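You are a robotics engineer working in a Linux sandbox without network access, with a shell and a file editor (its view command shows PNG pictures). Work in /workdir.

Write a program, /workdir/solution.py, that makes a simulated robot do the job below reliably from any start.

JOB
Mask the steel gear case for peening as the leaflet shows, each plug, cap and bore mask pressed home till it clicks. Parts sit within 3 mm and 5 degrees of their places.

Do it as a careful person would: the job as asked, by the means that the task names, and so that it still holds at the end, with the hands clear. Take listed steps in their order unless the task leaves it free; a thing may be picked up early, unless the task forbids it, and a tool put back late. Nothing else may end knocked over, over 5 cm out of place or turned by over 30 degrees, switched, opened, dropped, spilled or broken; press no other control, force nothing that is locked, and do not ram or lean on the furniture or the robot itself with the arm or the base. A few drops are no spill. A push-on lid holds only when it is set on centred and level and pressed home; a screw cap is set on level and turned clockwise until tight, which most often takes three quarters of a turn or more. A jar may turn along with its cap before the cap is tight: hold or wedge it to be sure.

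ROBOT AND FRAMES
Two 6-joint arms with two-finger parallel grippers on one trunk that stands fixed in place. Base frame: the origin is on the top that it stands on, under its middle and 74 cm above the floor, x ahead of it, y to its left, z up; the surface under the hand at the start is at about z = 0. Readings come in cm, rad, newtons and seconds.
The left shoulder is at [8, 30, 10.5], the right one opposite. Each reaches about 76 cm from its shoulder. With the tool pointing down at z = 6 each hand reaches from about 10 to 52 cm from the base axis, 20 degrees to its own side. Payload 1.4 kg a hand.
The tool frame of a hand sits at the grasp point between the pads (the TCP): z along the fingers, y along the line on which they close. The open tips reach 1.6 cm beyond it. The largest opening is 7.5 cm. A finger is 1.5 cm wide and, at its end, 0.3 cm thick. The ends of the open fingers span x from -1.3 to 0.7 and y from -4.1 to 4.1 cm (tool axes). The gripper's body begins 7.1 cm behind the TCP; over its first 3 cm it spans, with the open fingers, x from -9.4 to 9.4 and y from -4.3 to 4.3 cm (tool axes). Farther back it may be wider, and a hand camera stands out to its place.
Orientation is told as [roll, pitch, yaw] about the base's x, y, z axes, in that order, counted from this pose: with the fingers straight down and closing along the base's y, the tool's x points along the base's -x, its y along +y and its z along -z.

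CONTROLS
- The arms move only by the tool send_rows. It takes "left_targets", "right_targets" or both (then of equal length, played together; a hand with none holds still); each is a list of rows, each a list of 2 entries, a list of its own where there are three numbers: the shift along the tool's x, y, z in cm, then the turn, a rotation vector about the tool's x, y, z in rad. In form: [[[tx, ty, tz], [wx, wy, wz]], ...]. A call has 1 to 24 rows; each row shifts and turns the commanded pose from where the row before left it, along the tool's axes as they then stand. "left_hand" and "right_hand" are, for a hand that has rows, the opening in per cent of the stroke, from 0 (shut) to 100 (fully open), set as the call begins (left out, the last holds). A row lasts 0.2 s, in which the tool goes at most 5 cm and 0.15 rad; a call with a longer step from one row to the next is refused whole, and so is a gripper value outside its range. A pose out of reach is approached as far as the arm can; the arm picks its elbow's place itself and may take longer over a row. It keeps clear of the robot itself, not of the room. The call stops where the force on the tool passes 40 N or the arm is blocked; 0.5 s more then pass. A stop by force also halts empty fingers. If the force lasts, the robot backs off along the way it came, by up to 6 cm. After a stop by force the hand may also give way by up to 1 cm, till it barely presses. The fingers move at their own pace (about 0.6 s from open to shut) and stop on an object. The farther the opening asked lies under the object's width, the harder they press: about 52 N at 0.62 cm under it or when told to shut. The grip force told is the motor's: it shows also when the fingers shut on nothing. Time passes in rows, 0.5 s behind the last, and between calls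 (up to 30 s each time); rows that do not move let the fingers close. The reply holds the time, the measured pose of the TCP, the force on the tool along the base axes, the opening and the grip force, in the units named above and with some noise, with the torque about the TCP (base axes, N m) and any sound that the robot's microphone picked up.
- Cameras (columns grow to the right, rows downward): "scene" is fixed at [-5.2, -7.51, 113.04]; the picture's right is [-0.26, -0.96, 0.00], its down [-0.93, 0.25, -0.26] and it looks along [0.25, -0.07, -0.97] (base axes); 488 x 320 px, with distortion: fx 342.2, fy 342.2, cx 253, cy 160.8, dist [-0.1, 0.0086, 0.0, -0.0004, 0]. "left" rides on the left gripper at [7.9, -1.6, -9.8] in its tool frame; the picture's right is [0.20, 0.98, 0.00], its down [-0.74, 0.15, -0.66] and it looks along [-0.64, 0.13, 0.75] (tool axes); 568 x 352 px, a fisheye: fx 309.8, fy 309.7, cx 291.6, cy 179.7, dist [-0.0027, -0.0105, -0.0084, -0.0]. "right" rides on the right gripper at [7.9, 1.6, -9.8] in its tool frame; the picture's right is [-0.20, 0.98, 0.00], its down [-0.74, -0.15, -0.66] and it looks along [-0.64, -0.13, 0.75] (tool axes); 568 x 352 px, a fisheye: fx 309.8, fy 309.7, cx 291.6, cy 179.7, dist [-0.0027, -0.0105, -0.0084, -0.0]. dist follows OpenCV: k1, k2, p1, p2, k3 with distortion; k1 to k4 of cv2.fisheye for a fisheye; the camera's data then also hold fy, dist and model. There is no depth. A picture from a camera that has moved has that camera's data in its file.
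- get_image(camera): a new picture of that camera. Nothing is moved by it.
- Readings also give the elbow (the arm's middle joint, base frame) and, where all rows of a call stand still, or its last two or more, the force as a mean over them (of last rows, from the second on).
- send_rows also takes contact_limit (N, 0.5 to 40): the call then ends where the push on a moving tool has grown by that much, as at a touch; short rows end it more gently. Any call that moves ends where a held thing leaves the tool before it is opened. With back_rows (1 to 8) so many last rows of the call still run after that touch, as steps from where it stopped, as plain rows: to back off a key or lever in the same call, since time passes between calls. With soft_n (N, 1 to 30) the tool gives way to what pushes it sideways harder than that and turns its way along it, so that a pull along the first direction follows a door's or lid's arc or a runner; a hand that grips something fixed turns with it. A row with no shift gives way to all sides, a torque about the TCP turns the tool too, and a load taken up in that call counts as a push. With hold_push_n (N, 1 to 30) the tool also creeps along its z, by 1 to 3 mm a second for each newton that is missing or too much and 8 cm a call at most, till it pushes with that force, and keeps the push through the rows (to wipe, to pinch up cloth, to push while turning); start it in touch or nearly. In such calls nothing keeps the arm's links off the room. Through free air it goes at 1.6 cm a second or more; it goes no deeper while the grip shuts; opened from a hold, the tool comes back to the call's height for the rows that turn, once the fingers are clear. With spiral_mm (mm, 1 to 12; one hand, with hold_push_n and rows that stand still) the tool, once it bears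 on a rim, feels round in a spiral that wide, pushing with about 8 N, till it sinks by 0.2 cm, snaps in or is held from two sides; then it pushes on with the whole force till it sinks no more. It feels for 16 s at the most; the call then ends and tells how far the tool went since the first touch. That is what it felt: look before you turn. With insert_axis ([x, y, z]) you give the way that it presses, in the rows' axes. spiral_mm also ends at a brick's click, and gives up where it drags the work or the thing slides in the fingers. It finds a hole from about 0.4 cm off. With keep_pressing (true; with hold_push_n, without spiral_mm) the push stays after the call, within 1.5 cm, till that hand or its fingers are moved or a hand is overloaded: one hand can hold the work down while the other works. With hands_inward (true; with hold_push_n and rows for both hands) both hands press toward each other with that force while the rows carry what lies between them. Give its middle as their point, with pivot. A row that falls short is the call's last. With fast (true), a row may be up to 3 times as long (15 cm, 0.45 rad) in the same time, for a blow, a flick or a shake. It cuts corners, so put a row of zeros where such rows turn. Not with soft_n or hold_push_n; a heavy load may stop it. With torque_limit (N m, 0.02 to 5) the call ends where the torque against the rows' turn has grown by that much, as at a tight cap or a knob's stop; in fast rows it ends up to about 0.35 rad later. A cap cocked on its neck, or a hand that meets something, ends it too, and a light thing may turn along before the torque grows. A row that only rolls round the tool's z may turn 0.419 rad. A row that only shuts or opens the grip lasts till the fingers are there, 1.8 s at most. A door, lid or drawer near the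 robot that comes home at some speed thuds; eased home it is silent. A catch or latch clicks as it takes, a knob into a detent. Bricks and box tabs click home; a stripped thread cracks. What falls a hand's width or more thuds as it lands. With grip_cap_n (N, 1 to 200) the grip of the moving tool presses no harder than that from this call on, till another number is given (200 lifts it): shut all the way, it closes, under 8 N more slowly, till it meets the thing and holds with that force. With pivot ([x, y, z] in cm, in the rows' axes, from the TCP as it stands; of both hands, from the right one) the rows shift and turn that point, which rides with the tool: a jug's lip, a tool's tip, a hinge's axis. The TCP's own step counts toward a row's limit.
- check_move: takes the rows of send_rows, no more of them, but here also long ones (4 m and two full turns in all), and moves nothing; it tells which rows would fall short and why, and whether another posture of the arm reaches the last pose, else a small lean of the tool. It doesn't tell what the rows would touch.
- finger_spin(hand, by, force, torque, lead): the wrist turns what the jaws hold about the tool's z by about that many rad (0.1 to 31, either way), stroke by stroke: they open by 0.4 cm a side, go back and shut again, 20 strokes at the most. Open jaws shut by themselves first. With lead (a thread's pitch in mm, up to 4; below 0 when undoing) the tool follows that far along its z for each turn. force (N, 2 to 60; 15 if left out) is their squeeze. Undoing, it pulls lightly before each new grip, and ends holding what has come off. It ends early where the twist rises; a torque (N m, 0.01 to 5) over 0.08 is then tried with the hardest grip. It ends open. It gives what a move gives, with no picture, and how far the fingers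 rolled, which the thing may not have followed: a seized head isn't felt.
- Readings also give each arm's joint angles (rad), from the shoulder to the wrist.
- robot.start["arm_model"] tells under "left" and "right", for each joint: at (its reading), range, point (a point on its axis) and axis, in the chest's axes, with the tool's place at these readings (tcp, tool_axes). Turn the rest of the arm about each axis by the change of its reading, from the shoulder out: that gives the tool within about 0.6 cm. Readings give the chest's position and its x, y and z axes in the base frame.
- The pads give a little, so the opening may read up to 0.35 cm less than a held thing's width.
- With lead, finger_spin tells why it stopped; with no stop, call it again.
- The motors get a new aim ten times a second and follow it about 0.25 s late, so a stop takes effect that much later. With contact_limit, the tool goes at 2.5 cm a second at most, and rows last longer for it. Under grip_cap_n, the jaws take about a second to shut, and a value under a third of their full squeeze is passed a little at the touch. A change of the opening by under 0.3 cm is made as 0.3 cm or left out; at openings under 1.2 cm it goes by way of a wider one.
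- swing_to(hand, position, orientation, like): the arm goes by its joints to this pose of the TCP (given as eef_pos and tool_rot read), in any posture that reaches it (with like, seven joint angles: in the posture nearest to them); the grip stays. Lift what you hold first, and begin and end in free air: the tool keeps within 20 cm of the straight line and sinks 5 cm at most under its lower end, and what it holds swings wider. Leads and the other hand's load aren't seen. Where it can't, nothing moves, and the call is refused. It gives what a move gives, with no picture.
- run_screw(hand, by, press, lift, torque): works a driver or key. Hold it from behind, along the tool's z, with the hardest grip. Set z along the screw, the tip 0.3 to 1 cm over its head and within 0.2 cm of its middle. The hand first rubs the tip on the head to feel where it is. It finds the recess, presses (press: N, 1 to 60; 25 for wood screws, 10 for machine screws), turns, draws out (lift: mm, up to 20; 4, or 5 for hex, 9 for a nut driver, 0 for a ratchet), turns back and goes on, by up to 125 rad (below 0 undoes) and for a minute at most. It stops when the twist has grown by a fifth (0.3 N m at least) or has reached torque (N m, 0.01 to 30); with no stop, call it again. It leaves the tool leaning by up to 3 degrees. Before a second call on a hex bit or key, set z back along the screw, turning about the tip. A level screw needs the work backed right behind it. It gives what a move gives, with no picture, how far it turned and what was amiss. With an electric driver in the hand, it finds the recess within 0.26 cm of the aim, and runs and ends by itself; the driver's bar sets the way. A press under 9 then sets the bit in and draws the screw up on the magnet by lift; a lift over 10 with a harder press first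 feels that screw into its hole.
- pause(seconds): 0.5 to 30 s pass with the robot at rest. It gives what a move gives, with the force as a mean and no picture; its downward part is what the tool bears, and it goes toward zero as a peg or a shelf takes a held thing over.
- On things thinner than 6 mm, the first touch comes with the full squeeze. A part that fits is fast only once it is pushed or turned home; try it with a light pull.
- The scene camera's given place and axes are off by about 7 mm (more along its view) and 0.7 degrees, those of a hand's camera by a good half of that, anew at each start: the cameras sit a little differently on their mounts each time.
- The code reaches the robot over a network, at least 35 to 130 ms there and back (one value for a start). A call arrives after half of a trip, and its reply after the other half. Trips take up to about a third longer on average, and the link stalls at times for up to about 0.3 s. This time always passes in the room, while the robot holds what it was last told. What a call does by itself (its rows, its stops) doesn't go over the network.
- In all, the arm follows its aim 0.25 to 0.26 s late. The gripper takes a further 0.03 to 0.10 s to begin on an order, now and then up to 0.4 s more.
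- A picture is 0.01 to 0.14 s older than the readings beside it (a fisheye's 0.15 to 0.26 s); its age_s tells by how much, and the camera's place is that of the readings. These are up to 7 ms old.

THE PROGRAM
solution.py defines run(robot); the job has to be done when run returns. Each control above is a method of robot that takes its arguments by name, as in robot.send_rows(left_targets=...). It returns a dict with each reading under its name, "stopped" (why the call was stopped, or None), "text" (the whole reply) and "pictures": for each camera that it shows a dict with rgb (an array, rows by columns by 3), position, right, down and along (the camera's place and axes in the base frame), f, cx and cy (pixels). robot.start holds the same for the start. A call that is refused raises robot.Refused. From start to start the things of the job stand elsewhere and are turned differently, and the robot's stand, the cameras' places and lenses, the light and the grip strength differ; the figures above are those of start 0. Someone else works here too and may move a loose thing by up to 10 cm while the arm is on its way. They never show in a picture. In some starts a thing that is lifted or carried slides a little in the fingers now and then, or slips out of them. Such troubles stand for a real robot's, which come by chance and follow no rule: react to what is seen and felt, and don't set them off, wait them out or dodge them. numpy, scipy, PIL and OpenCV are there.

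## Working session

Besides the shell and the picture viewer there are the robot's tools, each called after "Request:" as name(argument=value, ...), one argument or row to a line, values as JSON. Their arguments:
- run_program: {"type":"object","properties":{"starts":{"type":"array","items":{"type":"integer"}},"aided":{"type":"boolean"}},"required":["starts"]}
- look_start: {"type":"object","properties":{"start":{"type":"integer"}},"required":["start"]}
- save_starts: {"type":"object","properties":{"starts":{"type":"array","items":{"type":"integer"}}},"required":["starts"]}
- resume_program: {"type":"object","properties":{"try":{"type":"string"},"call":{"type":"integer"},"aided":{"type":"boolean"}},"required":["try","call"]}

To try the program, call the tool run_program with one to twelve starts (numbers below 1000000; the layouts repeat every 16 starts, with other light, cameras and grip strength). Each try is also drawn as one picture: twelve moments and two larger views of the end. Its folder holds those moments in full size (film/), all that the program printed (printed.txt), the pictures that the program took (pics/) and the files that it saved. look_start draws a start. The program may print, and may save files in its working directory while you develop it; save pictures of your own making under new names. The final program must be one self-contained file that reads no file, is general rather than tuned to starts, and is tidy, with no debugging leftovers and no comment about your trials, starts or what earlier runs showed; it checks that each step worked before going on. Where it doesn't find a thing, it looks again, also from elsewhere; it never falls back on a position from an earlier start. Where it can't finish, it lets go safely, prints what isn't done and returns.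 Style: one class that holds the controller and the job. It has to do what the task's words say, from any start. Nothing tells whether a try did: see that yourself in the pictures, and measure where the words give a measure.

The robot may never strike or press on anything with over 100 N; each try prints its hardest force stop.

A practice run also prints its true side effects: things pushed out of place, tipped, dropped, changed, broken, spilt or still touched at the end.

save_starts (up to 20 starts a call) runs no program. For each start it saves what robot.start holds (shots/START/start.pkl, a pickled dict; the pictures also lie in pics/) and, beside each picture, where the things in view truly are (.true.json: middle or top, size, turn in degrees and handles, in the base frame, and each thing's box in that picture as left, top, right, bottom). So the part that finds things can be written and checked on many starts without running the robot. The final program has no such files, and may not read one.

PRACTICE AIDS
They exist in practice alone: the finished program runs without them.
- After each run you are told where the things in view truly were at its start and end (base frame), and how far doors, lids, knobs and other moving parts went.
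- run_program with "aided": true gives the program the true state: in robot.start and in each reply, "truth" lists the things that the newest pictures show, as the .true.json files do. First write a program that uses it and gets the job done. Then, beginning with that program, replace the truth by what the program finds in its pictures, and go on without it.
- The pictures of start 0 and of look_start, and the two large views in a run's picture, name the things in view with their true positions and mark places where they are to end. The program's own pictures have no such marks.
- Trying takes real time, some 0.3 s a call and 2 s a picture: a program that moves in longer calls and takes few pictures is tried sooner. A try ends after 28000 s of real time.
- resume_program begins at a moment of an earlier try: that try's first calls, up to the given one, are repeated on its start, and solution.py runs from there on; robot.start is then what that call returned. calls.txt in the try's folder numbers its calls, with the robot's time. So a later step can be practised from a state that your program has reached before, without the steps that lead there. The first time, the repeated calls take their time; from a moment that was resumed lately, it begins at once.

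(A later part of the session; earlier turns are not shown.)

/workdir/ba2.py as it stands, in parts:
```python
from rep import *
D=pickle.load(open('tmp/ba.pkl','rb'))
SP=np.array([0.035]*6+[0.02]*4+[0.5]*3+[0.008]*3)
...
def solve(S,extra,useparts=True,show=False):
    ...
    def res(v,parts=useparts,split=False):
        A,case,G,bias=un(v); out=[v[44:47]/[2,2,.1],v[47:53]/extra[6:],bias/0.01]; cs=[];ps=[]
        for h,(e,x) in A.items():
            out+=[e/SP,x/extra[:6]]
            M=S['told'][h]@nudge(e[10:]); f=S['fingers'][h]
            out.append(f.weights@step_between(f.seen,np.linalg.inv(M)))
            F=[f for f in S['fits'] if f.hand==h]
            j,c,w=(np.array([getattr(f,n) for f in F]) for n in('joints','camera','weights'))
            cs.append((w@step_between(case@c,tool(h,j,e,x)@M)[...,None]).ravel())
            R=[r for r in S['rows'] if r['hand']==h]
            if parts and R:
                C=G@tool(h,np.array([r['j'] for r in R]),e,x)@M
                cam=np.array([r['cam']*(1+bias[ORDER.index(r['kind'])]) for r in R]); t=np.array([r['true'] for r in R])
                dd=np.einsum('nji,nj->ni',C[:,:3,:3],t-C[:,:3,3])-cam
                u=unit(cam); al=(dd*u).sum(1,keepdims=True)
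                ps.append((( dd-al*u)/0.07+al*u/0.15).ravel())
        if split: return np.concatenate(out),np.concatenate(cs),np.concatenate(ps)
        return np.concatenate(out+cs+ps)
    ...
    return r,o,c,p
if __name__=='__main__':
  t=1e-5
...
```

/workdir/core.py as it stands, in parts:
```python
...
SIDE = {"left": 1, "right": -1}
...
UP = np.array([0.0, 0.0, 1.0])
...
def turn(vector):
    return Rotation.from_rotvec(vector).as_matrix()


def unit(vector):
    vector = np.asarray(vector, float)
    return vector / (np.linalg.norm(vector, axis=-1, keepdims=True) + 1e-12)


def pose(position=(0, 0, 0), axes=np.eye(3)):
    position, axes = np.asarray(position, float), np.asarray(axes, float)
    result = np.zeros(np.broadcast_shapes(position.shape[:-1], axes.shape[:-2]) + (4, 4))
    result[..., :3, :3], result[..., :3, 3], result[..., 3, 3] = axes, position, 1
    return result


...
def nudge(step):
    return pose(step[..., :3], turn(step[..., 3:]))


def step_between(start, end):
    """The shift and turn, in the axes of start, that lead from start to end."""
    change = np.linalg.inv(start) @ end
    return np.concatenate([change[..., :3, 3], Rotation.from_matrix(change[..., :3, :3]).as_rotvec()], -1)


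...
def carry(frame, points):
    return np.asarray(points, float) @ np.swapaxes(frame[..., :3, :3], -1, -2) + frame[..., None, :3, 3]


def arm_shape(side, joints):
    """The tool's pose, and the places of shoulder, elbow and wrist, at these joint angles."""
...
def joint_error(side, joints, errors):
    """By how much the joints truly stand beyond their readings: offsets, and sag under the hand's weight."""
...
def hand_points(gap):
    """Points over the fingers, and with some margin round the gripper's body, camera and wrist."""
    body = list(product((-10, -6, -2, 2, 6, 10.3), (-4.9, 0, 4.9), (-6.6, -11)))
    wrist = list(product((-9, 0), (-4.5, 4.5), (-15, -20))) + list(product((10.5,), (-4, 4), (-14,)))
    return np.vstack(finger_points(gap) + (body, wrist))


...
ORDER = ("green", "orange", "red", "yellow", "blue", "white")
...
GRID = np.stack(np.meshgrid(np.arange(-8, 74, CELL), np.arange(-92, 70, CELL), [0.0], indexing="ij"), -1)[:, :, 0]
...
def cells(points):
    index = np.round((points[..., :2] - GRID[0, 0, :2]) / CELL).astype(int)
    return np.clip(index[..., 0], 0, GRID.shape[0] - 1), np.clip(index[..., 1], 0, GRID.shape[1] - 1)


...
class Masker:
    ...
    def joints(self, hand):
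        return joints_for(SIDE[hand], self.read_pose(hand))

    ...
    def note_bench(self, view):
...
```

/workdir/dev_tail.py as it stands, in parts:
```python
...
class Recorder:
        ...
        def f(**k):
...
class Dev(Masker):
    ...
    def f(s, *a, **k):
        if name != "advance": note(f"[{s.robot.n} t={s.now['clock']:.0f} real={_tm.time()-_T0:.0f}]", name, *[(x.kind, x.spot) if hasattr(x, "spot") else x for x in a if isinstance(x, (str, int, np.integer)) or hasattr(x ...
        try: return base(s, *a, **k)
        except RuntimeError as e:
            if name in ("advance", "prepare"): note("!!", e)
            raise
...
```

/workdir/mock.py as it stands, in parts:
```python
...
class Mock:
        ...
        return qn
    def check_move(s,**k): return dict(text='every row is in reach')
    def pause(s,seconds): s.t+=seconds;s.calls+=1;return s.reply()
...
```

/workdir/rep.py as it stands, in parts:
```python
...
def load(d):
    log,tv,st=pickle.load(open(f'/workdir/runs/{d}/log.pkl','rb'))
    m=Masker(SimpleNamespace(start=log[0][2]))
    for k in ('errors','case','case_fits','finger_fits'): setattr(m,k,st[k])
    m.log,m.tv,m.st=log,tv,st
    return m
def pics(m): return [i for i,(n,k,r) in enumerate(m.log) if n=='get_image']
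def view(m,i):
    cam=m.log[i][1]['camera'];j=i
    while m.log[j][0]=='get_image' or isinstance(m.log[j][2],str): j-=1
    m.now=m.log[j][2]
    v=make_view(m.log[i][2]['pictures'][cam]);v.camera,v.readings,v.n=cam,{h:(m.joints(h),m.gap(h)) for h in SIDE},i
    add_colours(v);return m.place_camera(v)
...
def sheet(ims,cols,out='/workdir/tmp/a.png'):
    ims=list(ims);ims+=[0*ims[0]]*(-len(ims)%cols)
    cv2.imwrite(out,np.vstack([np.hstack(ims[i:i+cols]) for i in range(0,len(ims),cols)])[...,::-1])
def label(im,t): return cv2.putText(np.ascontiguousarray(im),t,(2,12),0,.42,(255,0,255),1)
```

```bash
cd /workdir; ls runs | tr '\n' ' '; cat > ba3.py <<'E'
from rep import *
D=pickle.load(open('tmp/ba.pkl','rb'))
SP=np.array([0.035]*6+[0.02]*4+[0.5]*3+[0.008]*3)
def R_(ax,a): return pose(axes=turn(np.asarray(a)[...,None]*np.eye(3)[ax]))
NAMESX=[f'f{k}{c}' for k in range(6) for c in ('x','y','z','rx','ry','rz')]+[f'j{k}{c}' for k in range(6) for c in('sin','cos','sin2','cos2')]+['basesagx','basesagy','rollsag','swaysag2']
SX=np.array(([.3]*3+[.015]*3)*6+[.015]*24+[.015]*4)
def tool(h,j,e,x):
    q=j+joint_error(SIDE[h],j,e)
    c=x[36:60].reshape(6,4); q=q+c[:,0]*np.sin(j)+c[:,1]*np.cos(j)+c[:,2]*np.sin(2*j)+c[:,3]*np.cos(2*j)
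    T0=arm_shape(SIDE[h],j)[0]; w=T0[...,:3,3]-8*T0[...,:3,2]-4*T0[...,:3,0]-[6,30*SIDE[h],0]
    q[...,5]+=x[62]*T0[...,2,1]
    N=nudge(x[:36].reshape(6,6))
    sag=pose(axes=turn(np.stack([-x[60]*w[...,1]/30,x[61]*w[...,0]/30,0*w[...,0]],-1)))
    T=pose([6,30*SIDE[h],0])@sag@N[0]@pose([0,0,10.49])@R_(2,q[...,0])@pose([2,0,0])@N[1]@R_(1,q[...,1])@pose([0,0,26.4])@N[2]@R_(1,q[...,2]-.2402)@pose([0,0,25.224])@N[3]@R_(1,q[...,3]+.2402)@pose([0,0,7.4])@N[4]@R_(0,-q[...,4])@N[5]@R_(2,q[...,5])@pose([4.4,0,16.63])
    return T
j=np.random.rand(3,6); assert abs(tool('left',j,np.zeros(16),np.zeros(64))-arm_shape(1,j)[0]).max()<1e-6
def problem(S,use,sx=SX):
    nx=len(use)
    def un(v):
        X=np.zeros((2,64)); X[:,use]=v[44:].reshape(2,nx)
        return dict(left=(v[:16],X[0]),right=(v[16:32],X[1])),S['case']@pose([v[32],v[33],0],turn(UP*v[34])),pose([v[35],v[36],0],turn(UP*v[37])),v[38:44]
    def res(v,X=None):
        A,case,G,bias=un(v); out=[v[32:35]/[2,2,.1],v[35:38]/[2,2,.03],bias/0.01,v[44:]/np.tile(sx[use],2)]
        for k,(h,(e,x)) in enumerate(A.items()):
            if X is not None: x=x+X[k]
            out+=[e/SP]
            M=S['told'][h]@nudge(e[10:]); f=S['fingers'][h]
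            out.append(f.weights@step_between(f.seen,np.linalg.inv(M)))
            F=[f for f in S['fits'] if f.hand==h]
            j,c,w=(np.array([getattr(f,n) for f in F]) for n in('joints','camera','weights'))
            out.append((w@step_between(case@c,tool(h,j,e,x)@M)[...,None]).ravel())
            R=[r for r in S['rows'] if r['hand']==h]
            if R:
                C=G@tool(h,np.array([r['j'] for r in R]),e,x)@M
                cam=np.array([r['cam']*(1+bias[ORDER.index(r['kind'])]) for r in R]); t=np.array([r['true'] for r in R])
                dd=np.einsum('nji,nj->ni',C[:,:3,:3],t-C[:,:3,3])-cam
                u=unit(cam); al=(dd*u).sum(1,keepdims=True)
                out.append((( dd-al*u)/0.07+al*u/0.15).ravel())
        return np.concatenate(out)
    v0=np.zeros(44+2*nx); v0[:16]=S['errors']['left']; v0[16:32]=S['errors']['right']
    r=least_squares(res,v0,x_scale=np.r_[SP,SP,1,1,.03,1,1,.03,[.01]*6,sx[use],sx[use]],max_nfev=12)
    return r,res
if __name__=='__main__':
    use=[NAMESX.index(n) for n in sys.argv[1:]]
    gains=[];vals=[];tot=0
    for d,S in D.items():
        if len(S['rows'])<8: continue
        r,res=problem(S,use); Q,_=np.linalg.qr(r.jac); tot+=r.cost
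        if use: print(d,'%.0f'%r.cost,(r.x[44:]*np.where(np.tile(SX[use],2)<.1,57,1)), 'sag',r.x[6:10]*57,r.x[22:26]*57)
        for k in range(2):
            g=[];w=[]
            for i in range(64):
                X=np.zeros((2,64)); X[k,i]=1e-5; J=(res(r.x,X)-r.fun)/1e-5; J=J-Q@(Q.T@J)
                a=J@J+SX[i]**-2; g.append((J@r.fun)**2/a/2-0.5*np.log(a*SX[i]**2)); w.append(-(J@r.fun)/a/SX[i])
            gains.append(g);vals.append(w)
    gains=np.array(gains);vals=np.array(vals);print('total',tot)
    for i in np.argsort(-gains.sum(0))[:7]: print(NAMESX[i],'%.0f'%gains[:,i].sum(),vals[:,i].round(1))
E
time python3 ba3.py
```

```text
002_start1 003_start0 004_start4 005_start12 005_start3 005_start4 005_start5 006_start13 006_start4 007_start0 008_start0 008_start4 009_start0 009_start10 010_start0 010_start10 011_start0 011_start10 011_start3 011_start4 012_start0 012_start10 012_start3 012_start4 013_start0 014_start0 015_start0 016_start16 016_start18 016_start19 016_start22 016_start26 016_start27 016_start29 016_start31 total 1026.530009899475
f0ry 406 [-1.3 -1.4 -1.1 -1.2 -1.1 -0.5 -0.8 -1.1 -1.5 -0.5 -0.2 -0.9]
basesagy 326 [-1.3 -1.  -0.8 -0.9 -1.3 -0.6 -0.6 -0.8 -1.1 -0.4 -0.2 -0.5]
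basesagx 286 [1.3 1.1 0.6 1.  0.7 0.6 0.5 0.7 1.  0.5 0.3 0.4]
f0y 207 [-1.1  1.1 -0.9  0.9  0.7 -0.7  0.4 -0.4 -0.8  0.8 -1.6  1.6]
f5y 130 [-1.   0.2 -1.4 -0.2 -0.4 -0.1 -0.5  1.  -1.1  0.4 -0.8  0.6]
f0rx 130 [ 1.7  0.1  0.9  0.2  0.7  0.1  0.3 -0.8  0.5 -0.8  0.5 -0.2]
f4y 77 [-0.8  0.1 -1.  -0.4 -0.  -0.  -0.4  0.6 -1.1  0.6 -1.   0.5]
real	0m4.139s
user	0m6.406s
sys	0m0.040s
```

```bash
cd /workdir; python3 ba3.py f0ry; python3 ba3.py basesagx;  python3 ba3.py f0ry f0y; python3 ba3.py f0ry f0rx f0y f0x f0z
```

```text
016_start18 93 [-1.14 -1.2 ] sag [ 0.22 -0.4   1.25  2.02] [ 0.43 -0.08  1.54  2.15]
016_start19 50 [-0.98 -1.02] sag [-0.06  0.78  0.79  1.43] [ 0.25 -0.04  0.56  1.71]
016_start22 109 [-1.01 -0.49] sag [1.05 0.13 1.27 1.95] [0.39 0.26 1.55 1.48]
016_start26 117 [-0.63 -0.93] sag [0.53 0.26 1.14 2.  ] [ 0.48 -0.19  1.63  1.5 ]
016_start27 114 [-1.24 -0.39] sag [0.49 0.31 2.02 1.69] [0.51 0.33 0.73 0.91]
016_start29 111 [-0.21 -0.76] sag [-0.02  0.12  0.69  0.82] [0.44 0.82 0.21 1.56]
total 592.9794476042754
f0y 164 [-0.6  0.6 -0.3  0.3  1.2 -1.2  0.7 -0.7 -0.5  0.5 -1.5  1.5]
j0sin 20 [-0.6  0.2  0.1  0.   1.2  0.1  0.   0.4 -0.1 -0.3 -0.8  0.1]
j0cos 17 [-0.9 -0.1 -0.   0.4  0.7  0.1 -0.2 -0.2 -0.1  0.5 -0.8 -0.1]
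j0cos2 11 [-0.4 -0.1  0.   0.2  0.4  0.  -0.1 -0.1 -0.1  0.2 -0.3 -0. ]
f1z 10 [ 0.8 -0.9  0.  -0.7 -0.4 -0.7  0.  -1.8 -0.7 -0.   0.9 -0.2]
f0z 10 [ 0.8 -0.9  0.  -0.7 -0.4 -0.7  0.  -1.8 -0.7 -0.   0.9 -0.2]
f4y 8 [-0.   0.1 -0.3 -0.3  1.2  0.  -0.  -0.2 -0.4  0.1 -0.9  0.2]
016_start18 114 [1.1  0.88] sag [-0.08 -1.19  2.16  1.31] [ 0.31 -0.73  1.59  0.4 ]
016_start19 68 [0.53 0.83] sag [-0.2   0.54  1.09  0.57] [-0.12 -0.35  0.33 -0.13]
016_start22 126 [0.63 0.56] sag [ 0.96 -0.12  1.69  1.51] [ 0.27 -0.14  1.69  0.5 ]
016_start26 145 [0.43 0.56] sag [0.43 0.1  1.21 1.2 ] [ 0.21 -0.51  1.9   0.95]
016_start27 144 [0.82 0.4 ] sag [ 0.47 -0.25  2.12  0.4 ] [0.29 0.12 0.93 0.7 ]
016_start29 124 [0.22 0.36] sag [-0.14 -0.12  0.89  0.7 ] [0.49 0.56 0.33 0.58]
total 720.7304861913249
f0y 171 [-0.6  0.6 -0.5  0.5  1.3 -1.3  0.7 -0.7 -0.6  0.6 -1.6  1.6]
f0ry 132 [-0.7 -1.2 -0.9 -1.  -1.5 -0.2 -0.6 -1.2 -1.4 -0.   0.  -1. ]
basesagy 54 [-0.4 -0.9 -1.2 -0.8 -1.9 -0.2 -0.5 -0.9 -1.2  0.4  0.8 -0.6]
f1y 37 [-0.5  0.1 -1.  -0.5  0.3 -0.  -0.2  0.3 -0.8  0.3 -0.9  0.4]
f2y 37 [-0.5  0.1 -1.  -0.5  0.3 -0.  -0.2  0.3 -0.8  0.3 -0.9  0.4]
f4y 37 [-0.5  0.1 -1.  -0.5  0.3 -0.  -0.2  0.3 -0.8  0.3 -0.9  0.4]
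f3y 37 [-0.5  0.1 -1.  -0.5  0.3 -0.  -0.2  0.3 -0.8  0.3 -0.9  0.4]
016_start18 85 [-0.98 -0.1  -1.18  0.1 ] sag [ 0.49 -0.48  1.63  1.95] [ 0.41 -0.1   1.49  2.13]
016_start19 49 [-0.94 -0.04 -1.    0.04] sag [0.05 0.77 0.88 1.62] [0.27 0.03 0.52 1.68]
016_start22 83 [-1.3   0.19 -0.51 -0.19] sag [0.28 0.4  0.55 1.87] [0.4  0.33 1.68 1.56]
016_start26 104 [-0.71  0.11 -0.97 -0.11] sag [0.5  0.45 0.9  2.13] [ 0.39 -0.09  1.53  1.4 ]
016_start27 107 [-1.19 -0.08 -0.36  0.08] sag [0.52 0.29 1.98 1.66] [0.67 0.26 0.84 1.16]
016_start29 71 [ 0.06 -0.23 -0.57  0.23] sag [0.33 0.   1.43 0.93] [0.49 0.24 0.64 1.55]
total 499.17360529991834
j1sin 2 [0.6 0.6 0.4 0.5 0.6 0.7 0.4 0.7 0.6 0.4 0.5 0.7]
f1z 2 [ 0.3 -0.8 -0.2 -0.8  0.3 -0.7 -0.  -1.3 -0.8 -0.4 -0.1 -0. ]
f0z 2 [ 0.3 -0.8 -0.2 -0.8  0.3 -0.7 -0.  -1.3 -0.8 -0.4 -0.1 -0. ]
j4sin 2 [-0.7 -0.7 -0.7 -0.6 -0.7 -0.5 -0.7 -0.5 -0.5 -0.4 -0.3 -0.5]
f5rz 0 [ 0.8 -0.3 -0.3 -0.7 -0.2  0.2  0.2  0.  -0.1 -0.3 -0.4 -0.4]
swaysag2 0 [-0. -0. -0. -0. -0. -0. -0. -0. -0. -0. -0. -0.]
j4sin2 -0 [-0.6 -0.5 -0.5 -0.4 -0.5 -0.4 -0.4 -0.3 -0.3 -0.2 -0.2 -0.3]
016_start18 80 [-0.85  0.34 -0.08 -0.02  0.07 -1.19  0.04  0.08  0.02 -0.25] sag [ 0.49 -0.61  1.76  1.88] [ 0.41 -0.28  1.43  2.01]
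016_start19 43 [-0.87  0.09 -0.06 -0.05 -0.04 -1.04  0.22  0.06  0.07 -0.24] sag [0.02 0.62 0.96 1.33] [0.45 0.4  0.45 1.49]
016_start22 79 [-1.23  0.27  0.2  -0.05  0.07 -0.51  0.08 -0.2   0.06 -0.19] sag [0.28 0.32 0.7  1.81] [0.36 0.18 1.59 1.36]
016_start26 98 [-0.6   0.14  0.1  -0.03 -0.01 -0.91 -0.12 -0.11  0.05 -0.41] sag [0.5  0.29 0.98 1.96] [ 0.43 -0.4   1.45  1.29]
016_start27 101 [-1.16  0.04 -0.07  0.07 -0.24 -0.09 -0.47  0.07 -0.06 -0.15] sag [0.53 0.1  1.65 1.56] [ 0.8  -0.05  0.99  0.92]
016_start29 71 [ 0.03 -0.04 -0.23  0.   -0.03 -0.58  0.01  0.24 -0.02 -0.  ] sag [0.34 0.   1.4  0.93] [0.48 0.23 0.65 1.56]
total 472.52811728567985
j1sin 1 [0.9 0.5 0.5 0.2 0.7 0.5 0.4 0.6 0.7 0.5 0.5 0.7]
f5z 1 [-0.8 -0.3 -0.7  0.  -0.5 -0.3 -0.4 -0.3 -0.1 -0.4 -0.1 -0.5]
j4sin 0 [-0.7 -0.7 -0.6 -0.5 -0.6 -0.5 -0.6 -0.4 -0.5 -0.3 -0.3 -0.5]
f5rz 0 [ 0.8 -0.3 -0.3 -0.7 -0.2  0.2  0.2  0.  -0.1 -0.3 -0.4 -0.4]
swaysag2 0 [-0. -0. -0. -0. -0. -0. -0. -0. -0. -0. -0. -0.]
f0x -0 [-0.1  0.1 -0.1  0.2 -0.2  0.2 -0.1  0.2  0.2 -0.2  0.  -0.1]
f3ry -0 [-0.4 -0.1  0.2  0.5 -0.3  0.3  0.   0.4  0.1 -0.2 -0.3 -0.4]
```

```bash
cd /workdir; cat > q.py <<'E'
from rep import *
for s in (0,18,22,29):
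    st=pickle.load(open(f'shots/{s}/start.pkl','rb'))
    am=st['arm_model']
    for h in SIDE:
        a=am[h]
        if s==0 and h=='left': print(a)
        J=a['joints'] if 'joints' in a else a
        print(s,h,[ (np.round(j['point'],2).tolist(),np.round(j['axis'],3).tolist()) for j in J[:2]], st['chest position'], st['chest axes'][0])
E
python3 q.py | cut -c1-900
```

```text
{'at': [0.00681, 0.44454, 0.0, 1.28247, 1.43012, 1.56382, 0.00977], 'range': [[-2.58309, 3.01942], [-1.53589, 2.05949], [0.0, 0.0], [0.03491, 3.05433], [-1.53589, 1.53589], [0.03491, 3.10669], [-2.05949, 2.05949]], 'point': [[6.0, 30.0, -4.09], [8.0, 29.98, 0.0], [8.0, 29.98, 0.0], [19.35, 29.91, 23.84], [44.49, 29.73, 25.95], [48.32, 29.71, 18.49], [44.32, 29.71, 15.02]], 'axis': [[0.0, 0.0, -1.0], [0.0068, 1.0, 0.0], [0.0, 0.0, 0.0], [0.0068, 1.0, 0.0], [0.0068, 1.0, 0.0], [0.9999, -0.0068, -0.0156], [0.0157, 0.0068, 0.9999]], 'slides': [False, False, False, False, False, False, False], 'tcp': [39.71, 29.61, 1.99], 'tool_axes': [[-0.9999, -0.003, 0.0157], [-0.0031, 1.0, -0.0068], [-0.0157, -0.0068, -0.9999]]}Traceback (most recent call last):
  File "/workdir/q.py", line 9, in <module>
    print(s,h,[ (np.round(j['point'],2).tolist(),np.round(j['axis'],3).tolist()) for j in J[:2]], st['chest position'], st['chest axes'][0])
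                                                                                          ~^^^^
KeyError: slice(None, 2, None)
```

```bash
cd /workdir; cat > q.py <<'E'
from rep import *
for s in (0,18,19,22,26,27,29):
    st=pickle.load(open(f'shots/{s}/start.pkl','rb'))
    am=st['arm_model']
    print(s,[(am[h]['point'][0],am[h]['axis'][0]) for h in SIDE], st['chest position'], st['chest axes'][0])
E
python3 q.py | cut -c1-300
```

```text
0 [([6.0, 30.0, -4.09], [0.0, 0.0, -1.0]), ([6.0, -30.0, -4.09], [0.0, 0.0, 1.0])] [-0.0, -0.0, 10.49] [1.0, 0.0, 0.0]
18 [([6.0, 30.0, -4.09], [0.0, 0.0, -1.0]), ([6.0, -30.0, -4.09], [0.0, 0.0, 1.0])] [-0.01, 0.0, 10.51] [1.0, 0.0, 0.0]
19 [([6.0, 30.0, -4.09], [0.0, 0.0, -1.0]), ([6.0, -30.0, -4.09], [0.0, 0.0, 1.0])] [0.01, -0.0, 10.51] [1.0, 0.0, 0.0]
22 [([6.0, 30.0, -4.09], [0.0, 0.0, -1.0]), ([6.0, -30.0, -4.09], [0.0, 0.0, 1.0])] [-0.0, -0.0, 10.5] [1.0, 0.0, 0.0]
26 [([6.0, 30.0, -4.09], [0.0, 0.0, -1.0]), ([6.0, -30.0, -4.09], [0.0, 0.0, 1.0])] [0.0, -0.01, 10.5] [1.0, 0.0, 0.0]
27 [([6.0, 30.0, -4.09], [0.0, 0.0, -1.0]), ([6.0, -30.0, -4.09], [0.0, 0.0, 1.0])] [0.01, -0.0, 10.49] [1.0, 0.0, 0.0]
29 [([6.0, 30.0, -4.09], [0.0, 0.0, -1.0]), ([6.0, -30.0, -4.09], [0.0, 0.0, 1.0])] [0.0, 0.01, 10.48] [1.0, 0.0, 0.0]
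```

```bash
cd /workdir; cat > ba4.py <<'E'
from ba3 import *
use=[NAMESX.index(n) for n in 'f0x f0y f0z f0rx f0ry'.split()]
def fit(S,nfit,mean,spread,parts=False):
    def un(v): 
        X=np.zeros((2,64)); X[0,use]=v[16:21]; X[1,use]=v[37:42]
        return dict(left=(v[:16],X[0]),right=(v[21:37],X[1])),S['case']@pose([v[42],v[43],0],turn(UP*v[44])),pose([v[45],v[46],0],turn(UP*v[47])),v[48:54]
    def res(v):
        A,case,G,bias=un(v); out=[v[42:45]/[2,2,.1],(v[:21]-mean)/spread,(v[21:42]-mean)/spread,v[45:48]/[2,2,.03],bias/.005]
        for h,(e,x) in A.items():
            M=S['told'][h]@nudge(e[10:]); f=S['fingers'][h]
            out.append(f.weights@step_between(f.seen,np.linalg.inv(M)))
            F=[f for f in S['fits'] if f.hand==h][:nfit]
            j,c,w=(np.array([getattr(f,n) for f in F]) for n in('joints','camera','weights'))
            out.append((w@step_between(case@c,tool(h,j,e,x)@M)[...,None]).ravel())
            R=[r for r in S['rows'] if r['hand']==h]
            if parts:
                C=G@tool(h,np.array([r['j'] for r in R]),e,x)@M
                cam=np.array([r['cam']*(1+bias[ORDER.index(r['kind'])]) for r in R]); t=np.array([r['true'] for r in R])
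                dd=np.einsum('nji,nj->ni',C[:,:3,:3],t-C[:,:3,3])-cam
                u=unit(cam); al=(dd*u).sum(1,keepdims=True)
                out.append((( dd-al*u)/0.07+al*u/0.15).ravel())
        return np.concatenate(out)
    r=least_squares(res,np.r_[mean,mean,np.zeros(12)],x_scale=np.r_[spread,spread,1,1,.03,1,1,.03,[.01]*6],max_nfev=15)
    return un(r.x)
d=np.pi/180
old=(np.zeros(21),np.r_[SP,[1e-5]*5])
new=(np.r_[np.zeros(6),np.array([.4,.2,1.2,1.6])*d,np.zeros(6),0,0,0,0,-.8*d],np.r_[[.035]*6,np.array([.3,.4,.5,.45])*d,[.5]*3,[.008]*3,1e-4,.2,.1,.25*d,.45*d])
if __name__=='__main__':
  for name,S in D.items():
    if len(S['rows'])<8: continue
    m=load(name); HO=[]
    for (n,kind,vp,place,fp,share,hands,spread,span,sq) in m.tv:
        if spread[1]==0.25: v=view(m,n); HO.append({h:v.readings[h][0] for h in SIDE})
    best=fit(S,99,*new,parts=True)
    print(name,'bias',best[3]*100,'z',[best[0][h][1][2].round(2) for h in SIDE])
    for tag,pr,n in (('old5',old,5),('new5',new,5),('newall',new,99)):
        A=fit(S,n,*pr)[0]; ez=[]
        for h in SIDE:
            j=np.array([r['j'] for r in S['rows'] if r['hand']==h])
            ez+=list((tool(h,j,*A[h])-tool(h,j,*best[0][h]))[:,2,3])
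        hh=np.array([sum(SIDE[h]*(tool(h,J[h][None],*A[h])-tool(h,J[h][None],*best[0][h]))[0,:3,3] for h in SIDE) for J in HO])
        print('   %-7s z rms %.2f max %.2f'%(tag,np.sqrt(np.mean(np.square(ez))),np.abs(ez).max()),'hand-hand mean',hh.mean(0),'max',abs(hh).max(0))
E
time python3 ba4.py
```

```text
016_start18 bias [ 0.48 -0.41  0.06 -0.71 -0.21  0.  ] z [np.float64(0.04), np.float64(-0.12)]
   old5    z rms 0.47 max 1.24 hand-hand mean [ 0.14 -0.27 -0.89] max [0.21 0.33 1.29]
   new5    z rms 0.11 max 0.23 hand-hand mean [ 0.14 -0.05  0.2 ] max [0.17 0.09 0.24]
   newall  z rms 0.11 max 0.23 hand-hand mean [ 0.13 -0.05  0.16] max [0.16 0.09 0.19]
016_start19 bias [ 0.34  0.07 -0.26  0.    0.    0.  ] z [np.float64(-0.02), np.float64(-0.08)]
   old5    z rms 0.55 max 1.08 hand-hand mean [-0.14 -0.07 -0.57] max [0.18 0.16 0.95]
   new5    z rms 0.10 max 0.19 hand-hand mean [-0.13  0.02  0.02] max [0.18 0.04 0.04]
   newall  z rms 0.07 max 0.13 hand-hand mean [-0.11 -0.01  0.02] max [0.15 0.05 0.04]
016_start22 bias [ 0.06  0.17  0.35  0.    0.09 -0.39] z [np.float64(0.05), np.float64(-0.09)]
   old5    z rms 0.25 max 0.55 hand-hand mean [-0.5  -0.14 -0.1 ] max [0.63 0.24 0.21]
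   new5    z rms 0.09 max 0.22 hand-hand mean [-0.09 -0.05  0.27] max [0.12 0.08 0.36]
   newall  z rms 0.05 max 0.14 hand-hand mean [-0.03 -0.1   0.19] max [0.04 0.14 0.25]
016_start26 bias [ 0.22  0.16 -0.16 -0.48 -0.39  0.15] z [np.float64(-0.01), np.float64(-0.15)]
   old5    z rms 0.17 max 0.41 hand-hand mean [ 0.1  -0.15 -0.06] max [0.18 0.19 0.25]
   new5    z rms 0.04 max 0.09 hand-hand mean [ 0.05  0.02 -0.02] max [0.12 0.06 0.05]
   newall  z rms 0.05 max 0.09 hand-hand mean [ 0.01 -0.02  0.03] max [0.09 0.05 0.04]
016_start27 bias [ 0.22 -0.02  0.2  -0.18  0.13  0.  ] z [np.float64(-0.11), np.float64(-0.07)]
   old5    z rms 0.16 max 0.39 hand-hand mean [-0.23 -0.06  0.3 ] max [0.29 0.16 0.65]
   new5    z rms 0.11 max 0.23 hand-hand mean [ 0.05 -0.09  0.02] max [0.08 0.15 0.18]
   newall  z rms 0.07 max 0.16 hand-hand mean [-0.04 -0.1  -0.01] max [0.09 0.12 0.08]
016_start29 bias [ 0.19  0.09 -0.08 -0.14 -0.37  0.  ] z [np.float64(-0.0), np.float64(0.0)]
   old5    z rms 0.08 max 0.16 hand-hand mean [ 0.21  0.03 -0.18] max [0.3  0.07 0.28]
   new5    z rms 0.06 max 0.09 hand-hand mean [ 0.04 -0.01 -0.02] max [0.09 0.04 0.09]
   newall  z rms 0.05 max 0.08 hand-hand mean [ 0.07 -0.05 -0.01] max [0.13 0.09 0.06]
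real	0m11.381s
user	0m18.370s
sys	0m0.747s
```

```bash
cd /workdir; awk '/^\[/{c=substr($1,2)+0} c>=40 && c<=100' runs/016_start22/notes.txt | cut -c1-230 | head -30; echo; awk '/^\[/{c=substr($1,2)+0} c>=1392 && c<=1450' runs/016_start22/notes.txt | cut -c1-200 | grep -v "track" | head -50
```

```text
[41 t=45 real=76] sweep
errors left [-1.35 -1.18  1.6  -1.66  1.46 -1.16  0.55 -0.26  0.01  0.66] [ 0.22 -0.59 -0.41] [0.03 0.55 0.32]
errors right [-1.04 -0.47 -1.16  1.05  0.6   1.12  0.85  1.4   1.58 -0.52] [ 0.29 -0.05  0.19] [-0.04  0.09 -0.14]
case [ 27.14 -26.1    0.  ] [('blue', [15.0, -60.0], 1.0), ('blue', [38.0, -47.0], 1.0), ('blue', [15.0, -16.0], 1.0), ('blue', [23.0, -9.0], 0.99), ('green', [45.0, -5.0], 0.97), ('orange', [22.0, -67.0], 1.0), ('red', [35.0, 13.
[66 t=72 real=122] fetch green
[66 t=72 real=122] examine ('green', array([44.96, -5.3 ,  1.2 ]))
   reply 68 swing_to stopped (right hand): the force on the tool passed its limit at 40 N (the readings are from after the stop); the commanded pose is now the measured one ['stopped (right hand): the force on the tool passed its 
!! the right arm did not get through: stopped (right hand): the force on the tool passed its limit at 40 N (the readings are from after the stop); the commanded pose is now the measured one
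[68 t=75 real=127] back_off
[68 t=75 real=127] fetch green
[68 t=75 real=127] examine ('green', array([44.96, -5.3 ,  1.2 ]))
   track 71 green 0.15 share 0.78 hits 86 sq 1.00 moved [ 0.05 -0.07 -0.25] turn 5 mid [45.83 -5.39  1.45] tilt 5
   track 71 green 0.1 share 0.78 hits 86 sq 1.00 moved [-0.   -0.12 -0.34] turn 3 mid [45.82 -5.43  1.61] tilt 7
[71 t=77 real=130] pick ('green', array([45.82, -5.43,  1.61]))
   plan right fit 3.4 z [ 0.19  0.11 -0.98]
   track 75 green 0.15 share 0.98 hits 108 sq 1.00 moved [-0.24 -0.07 -0.49] turn 7 mid [45.58 -5.49  1.12] tilt 0
   track 75 green 0.1 share 0.98 hits 108 sq 1.00 moved [ 0.01  0.   -0.01] turn 0 mid [45.59 -5.49  1.11] tilt 0
   plan right fit 3.4 z [ 0.19  0.11 -0.98]
   settle 0 [ 0.06 -0.   -0.08]
   shut right 1.87 11.2 [ 0.48 -0.    2.96]
[79 t=88 real=145] fit right
   case 82 right share 0.81 hits 490 off [-0.15 -0.11 -0.13 -0.07  0.28 -0.22]
   track 82 green 0.03 share 0.47 hits 47 sq 0.94 moved [ 0.02  0.12 -0.02] turn 2 mid [ 27.18 -21.36   8.13] tilt 2
   track 82 green 0.15 share 0.70 hits 71 sq 0.94 moved [ 0.23 -0.04 -0.21] turn 5 mid [ 27.39 -21.52   7.94] tilt 5
   track 82 green 0.15 share 0.56 hits 49 sq 0.94 moved [ 0.23 -0.07  0.03] turn 10 mid [ 27.34 -21.55   8.13] tilt 10
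   track 82 green 0.15 share 0.45 hits 48 sq 0.94 moved [-0.16 -0.12 -0.09] turn 7 mid [ 27.06 -21.6    8.1 ] tilt 10
   held foot [0.18 0.07 3.23] axis [-0.15 -0.06 -0.99]
   mouth 82 foot-mouth [-0.35  0.26  3.34] way 0.185 tilt [ 3.93 -3.67]
   trim 4 0.138 -> 0.035
   case 89 right share 0.76 hits 465 off [-0.07  0.01 -0.07 -0.01  0.12 -0.09]

[1395 t=1964 real=3125] fetch white
[1395 t=1964 real=3125] examine ('white', array([31.75, -9.07,  1.6 ]))
   evidence -0.6 axis [0.68 0.73 0.01]
[1399 t=1968 real=3131] pick ('white', array([32.24, -9.29,  0.71]))
   plan right move 2.5 z [ 0.  0. -1.]
   evidence 1.7 axis [-0.67 -0.74 -0.03]
   plan right move 2.5 z [ 0.  0. -1.]
!! the fingers do not get down to a white cap
[1404 t=1973 real=3138] back_off
[1406 t=1976 real=3141] fetch white
[1406 t=1976 real=3141] examine ('white', array([ 58.04, -12.04,   1.6 ]))
   evidence 0.1 axis [ 0.17 -0.08  0.98]
[1409 t=1978 real=3145] pick ('white', array([ 59.68, -12.46,   1.05]))
!! no way to take a white cap
[1409 t=1978 real=3145] back_off
[1409 t=1978 real=3145] fetch white
[1409 t=1978 real=3145] examine ('white', array([ 14.91, -31.96,   1.6 ]))
   evidence 1.2 axis [ 0.03 -0.    1.  ]
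[1415 t=1983 real=3153] pick ('white', array([ 14.93, -31.66,   0.92]))
!! no way to take a white cap
[1415 t=1983 real=3153] back_off
[1415 t=1983 real=3153] fetch white
[1415 t=1983 real=3153] examine ('white', array([ 44.45, -21.96,   1.6 ]))
!! no white cap where one seemed to be
[1423 t=1992 real=3165] back_off
[1423 t=1992 real=3165] fetch white
[1423 t=1992 real=3165] examine ('white', array([24.42, 50.  ,  1.6 ]))
!! no white cap where one seemed to be
[1430 t=1999 real=3176] back_off
[1430 t=1999 real=3176] fetch white
[1430 t=1999 real=3176] examine ('white', array([32.2 , -9.22,  0.7 ]))
   evidence 1.4 axis [-0.66 -0.74 -0.09]
[1435 t=2004 real=3187] pick ('white', array([32.2 , -9.19,  0.8 ]))
   plan right move 2.5 z [ 0.  0. -1.]
   evidence 1.3 axis [-0.66 -0.74 -0.1 ]
   plan right move 2.5 z [ 0.  0. -1.]
!! the fingers do not get down to a white cap
[1440 t=2010 real=3194] back_off
[1442 t=2012 real=3196] fetch white
[1442 t=2012 real=3196] examine ('white', array([ 14.93, -31.66,   0.92]))
   evidence 2.0 axis [0.1  0.01 0.99]
[1448 t=2017 real=3203] pick ('white', array([ 14.83, -31.77,   0.97]))
!! no way to take a white cap
[1448 t=2017 real=3204] back_off
[1448 t=2017 real=3204] fetch white
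[1448 t=2017 real=3204] examine ('white', array([ 59.68, -12.46,   1.05]))
!! no white cap where one seemed to be
```

View /workdir/runs/016_start22/film.png

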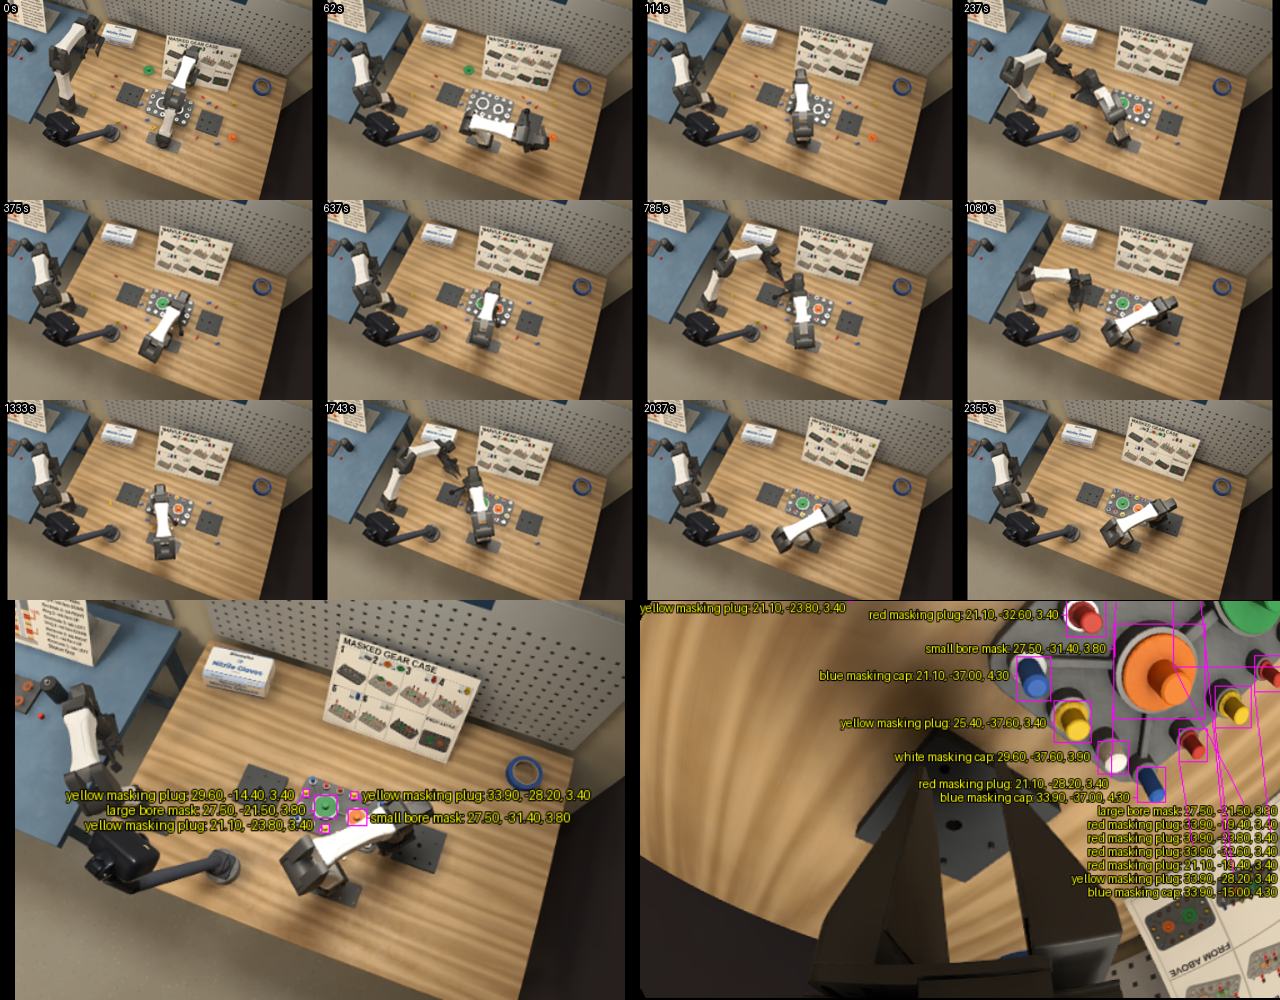

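```bash
cd /workdir; cat > q.py <<'E'
from rep import *
m=load('016_start22')
for i in (66,67,68,69):
    n,k,r=m.log[i]; m.now=r if n!='get_image' else m.now
    print(i,n,{a:np.round(b,2) if not isinstance(b,str) else b for a,b in k.items()}, r.get('right_eef_pos'), r.get('right_ft_force'), r.get('right_torque'),m.joints('right'), r.get('right_elbow'))
m.now=m.log[68][2]; T=m.tool('right'); P=carry(T,hand_points(7.5)); print(T); print(P[np.argsort(-P[:,0]+P[:,2]*.3)[:5]])
H=m.st['tall']; 
for y in (-40,-30,-20,-15,-10,-5): print(y,[H[cells(np.array([x,y,0.]))].round(0).item() for x in range(42,62,2)])
for i in range(1399,1405):
    n,k,r=m.log[i]
    if n=='send_rows': m.now=r; print(i,len(k['right_targets']),r['stopped'],m.tool('right')[:3,3],r['right_ft_force'],r['right_finger_gap'])
a=view(m,1399).rgb; b=view(m,[i for i in pics(m) if i>1399][0]).rgb; c=view(m,71).rgb
sheet([a,b,c,cv2.resize(cv2.imread('runs/016_start22/map.png'),(568,352))],2)
E
python3 q.py
```

```text
66 get_image {'camera': 'right'} None None None [0.01 0.46 1.28 1.43 0.01 0.01] None
67 swing_to {'hand': 'right', 'position': array([ 30.31, -56.84,  20.19]), 'orientation': array([ 0.72, -0.13, -1.86])} [30.42, -56.84, 20.11] [0.7, -0.4, -0.8] [0.03, -0.01, 0.02] [-1.11 -0.07  1.79  0.82  0.43  0.84] [6.01, -30.1, 36.8]
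68 swing_to {'hand': 'right', 'position': array([45.34, -8.98,  8.34]), 'orientation': array([ 0.05,  0.49, -1.34])} [48.56, -15.82, 10.79] [6.6, -1.0, 1.4] [0.09, 0.07, -0.01] [0.06 0.52 1.39 1.06 0.48 1.51] [21.1, -29.11, 33.4]
69 swing_to {'hand': 'right', 'position': array([45.06, -7.15,  9.32]), 'orientation': array([ 0.04,  0.24, -1.35])} [44.86, -6.97, 9.67] [-5.6, -0.6, -1.4] [0.05, -0.03, 0.04] [0.35 0.59 1.23 1.24 0.25 1.71] [21.78, -24.2, 32.39]
[[ -0.14   0.98   0.1   48.39]
 [  0.88   0.08   0.47 -16.38]
 [  0.46   0.16  -0.88  10.71]
 [  0.     0.     0.     1.  ]]
[[ 53.75 -26.74  11.69]
 [ 53.94 -27.91  12.68]
 [ 53.7  -25.25  12.49]
 [ 53.52 -24.3   11.95]
 [ 53.31 -20.64  11.5 ]]
-40 [0.0, 0.0, 0.0, 0.0, 3.0, 6.0, 9.0, 12.0, 15.0, 18.0]
-30 [0.0, 0.0, 0.0, 0.0, 0.0, 0.0, 0.0, 0.0, 0.0, 0.0]
-20 [0.0, 0.0, 0.0, 0.0, 0.0, 0.0, 0.0, 0.0, 0.0, 0.0]
-15 [0.0, 0.0, 0.0, 0.0, 0.0, 0.0, 0.0, 0.0, 0.0, 0.0]
-10 [0.0, 0.0, 0.0, 0.0, 0.0, 0.0, 0.0, 0.0, 0.0, 0.0]
-5 [0.0, 0.0, 0.0, 0.0, 0.0, 0.0, 0.0, 0.0, 0.0, 0.0]
1403 2 None [32.67 -8.65  3.13] [0.3, 0.4, 7.6] 2.48
1404 2 None [32.72 -8.73  3.06] [1.5, 1.5, 12.4] 2.52
```

View /workdir/tmp/a.png

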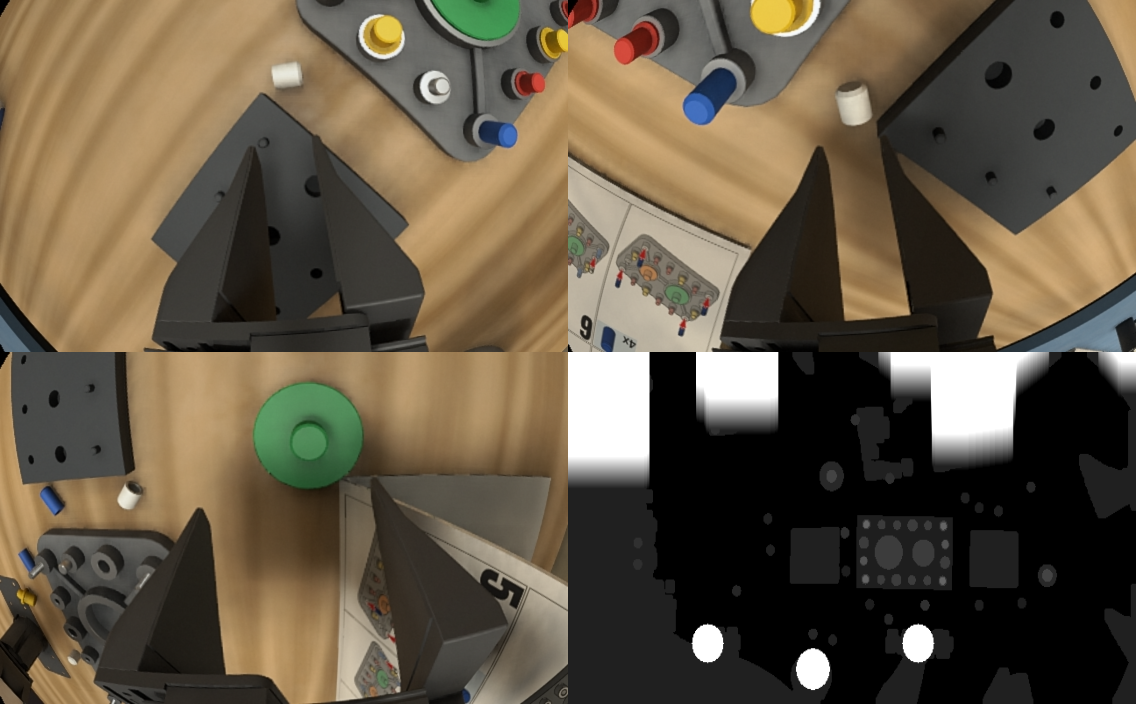

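```bash
cd /workdir; cat > q.py <<'E'
from rep import *
m=load('016_start22'); ims=[]
box=(GRID[...,0]>48)&(GRID[...,0]<58)&(GRID[...,1]>-30)&(GRID[...,1]<-12)
for i in pics(m):
    if i>66: break
    v=view(m,i); m.bare[:]=False; m.note_bench(v); s=m.bare[box].mean()
    print(i,v.camera,round(s,2),end='; ')
    if s>0.05:
        o=v.rgb.copy(); o[v.wood]=(0,255,255); o[v.coloured]=(255,0,255); ims+=[label(v.rgb.copy(),str(i)),o]
sheet(ims[:6],2)
E
python3 q.py
```

```text
4 scene 0.0; 7 right 0.0; 10 right 0.0; 13 right 0.0; 17 right 0.0; 20 right 0.0; 25 left 0.0; 28 left 0.01; 31 left 0.0; 34 left 0.02; 37 left 0.02; 41 scene 0.0; 44 left 0.0; 47 left 0.0; 50 left 0.06; 53 left 0.0; 57 right 0.0; 60 right 0.03; 63 right 0.23; 66 right 0.0; 
```

View /workdir/tmp/a.png

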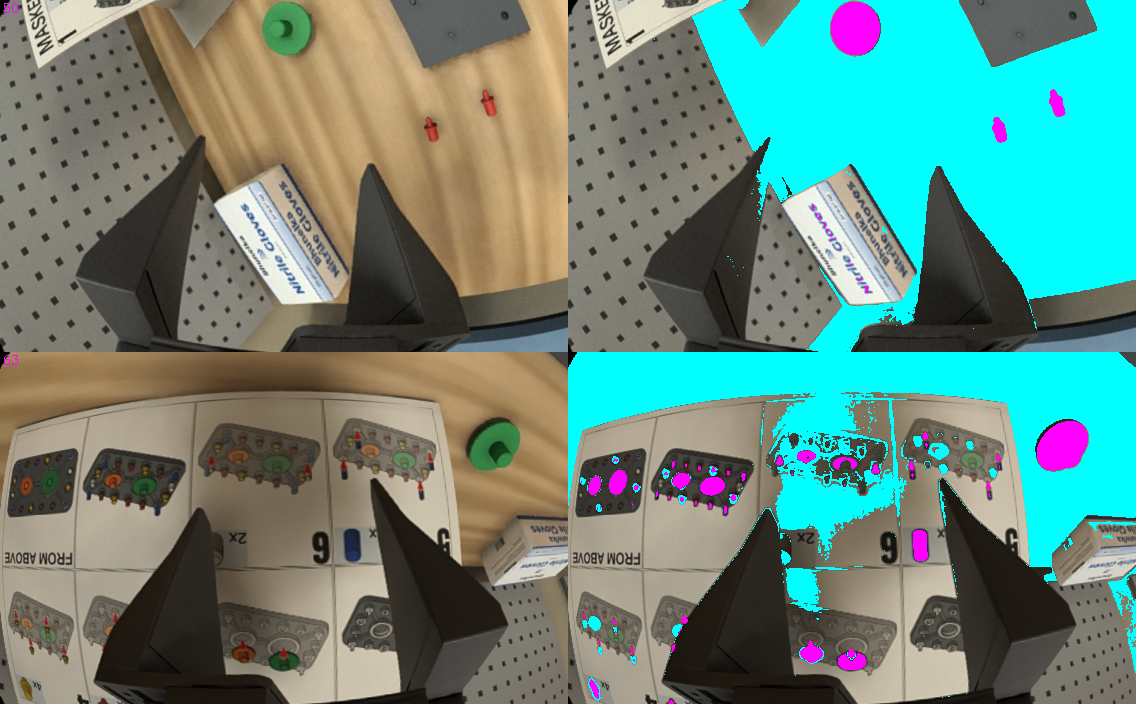

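```bash
cd /workdir; cat hard2.py; awk '/^\[/{c=substr($1,2)+0} c>=325 && c<=340 || c>=574&&c<=604' runs/016_start19/notes.txt | cut -c1-200 | grep -v "track.*0.15" | head -30; cat > q.py <<'E'
from rep import *
import collections,re
m=load('016_start19')
c=collections.Counter()
for i,(n,k,r) in enumerate(m.log):
    if n=='check_move' and i>330:
        c[(list(k)[0], re.sub(r'[\d.]+','#',r['text'][:260]))]+=1
for k,v in c.most_common(6): print(v,k)
P=[i for i in pics(m) if 575<i<640]; print(P)
sheet([view(m,i).rgb for i in P[:4]],2)
E
python3 q.py
```

```text
from rep import *
import time
m=load('012_start0');m.errors={h:np.zeros(16) for h in SIDE};m.bare[:]=True;m.case=pose([32.5,-25,0]);m.map_bench();m.allowed=lambda h,t:m.from_body(h,t)>5.5
for kind,x,y in [('yellow',8.1,-.3),('red',15.3,-27.4),('yellow',14,-34.2),('blue',15.4,-31.8),('red',7.9,9.8),('red',49.6,-70),('yellow',53,-62)]:
    out=[];t=time.time()
    for a in range(0,360,30):
        P = pose(axes=turn(UP * np.radians(a)) @ turn([0, PARTS[kind].lying, 0]));P = shifted(P, ([x, y, 0] - middle(P, kind)) * [1, 1, 0] - UP * underside(P, kind))
        try: p=m.plan_pick(loose_part(kind, middle(P, kind), 1, P));out.append(p.hand[0]+p.use[0]+'%.1f'%p.gap)
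        except RuntimeError: out.append('NONE')
    print(kind,x,y,' '.join(out),round((time.time()-t)/12,2))
[331 t=474 real=717] fetch red
[331 t=474 real=717] examine ('red', array([ 13.28, -28.93,   0.8 ]))
   track 336 red 0.1 share 1.00 hits 63 sq 1.00 moved [0.01 0.01 0.06] turn 0 mid [ 12.75 -29.     0.84] tilt 98
[336 t=478 real=722] pick ('red', array([ 12.75, -29.  ,   0.84]))
!! no way to take a red plug
[574 t=776 real=1178] back_off
[574 t=776 real=1178] fetch red
[574 t=776 real=1178] examine ('red', array([ 12.75, -29.  ,   0.84]))
   track 580 red 0.1 share 1.00 hits 64 sq 1.00 moved [ 0.02 -0.01  0.06] turn 0 mid [ 12.78 -28.93   0.83] tilt 97
[580 t=781 real=1189] pick ('red', array([ 12.78, -28.93,   0.83]))
!! no way to take a red plug
[588 t=781 real=1192] back_off
[588 t=781 real=1192] fetch red
[588 t=781 real=1192] examine ('red', array([ 14.99, -32.11,   0.8 ]))
   track 592 red 0.1 share 0.98 hits 61 sq 1.00 moved [ 0.02 -0.01  0.06] turn 0 mid [ 12.76 -28.97   0.83] tilt 96
[592 t=786 real=1197] pick ('red', array([ 12.76, -28.97,   0.83]))
!! no way to take a red plug
[600 t=786 real=1199] back_off
[600 t=786 real=1199] fetch red
[600 t=786 real=1199] examine ('red', array([ 12.76, -28.97,   0.83]))
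   track 604 red 0.1 share 1.00 hits 64 sq 1.00 moved [0.01 0.   0.04] turn 0 mid [ 12.74 -28.92   0.86] tilt 101
[604 t=790 real=1204] pick ('red', array([ 12.74, -28.92,   0.86]))
!! no way to take a red plug
178 ('right_targets', "right hand would fall short: row # (row #: the arm would meet the robot's body; short by # cm and # rad; no clear posture reaches the last pose from here; it does with the tool turned by [-#, #, #] rad about the base axes)")
48 ('right_targets', "right hand would fall short: row #, # (row #: the arm would meet the robot's body; short by # cm and # rad; no clear posture reaches the last pose from here; it does with the tool turned by [-#, #, #] rad about the base axes)")
26 ('right_targets', 'every row is in reach')
20 ('right_targets', "right hand would fall short: row #, #, # (row #: the arm would meet the robot's body; short by # cm and # rad; no clear posture reaches the last pose from here; it does with the tool turned by [-#, #, #] rad about the base axes)")
8 ('right_targets', "right hand would fall short: row # (row #: the arm would meet the robot's body; short by # cm and # rad; no clear posture reaches the last pose from here; it does with the tool turned by [-#, #, -#] rad about the base axes)")
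4 ('left_targets', 'every row is in reach')
[580, 592, 604, 622, 638]
```

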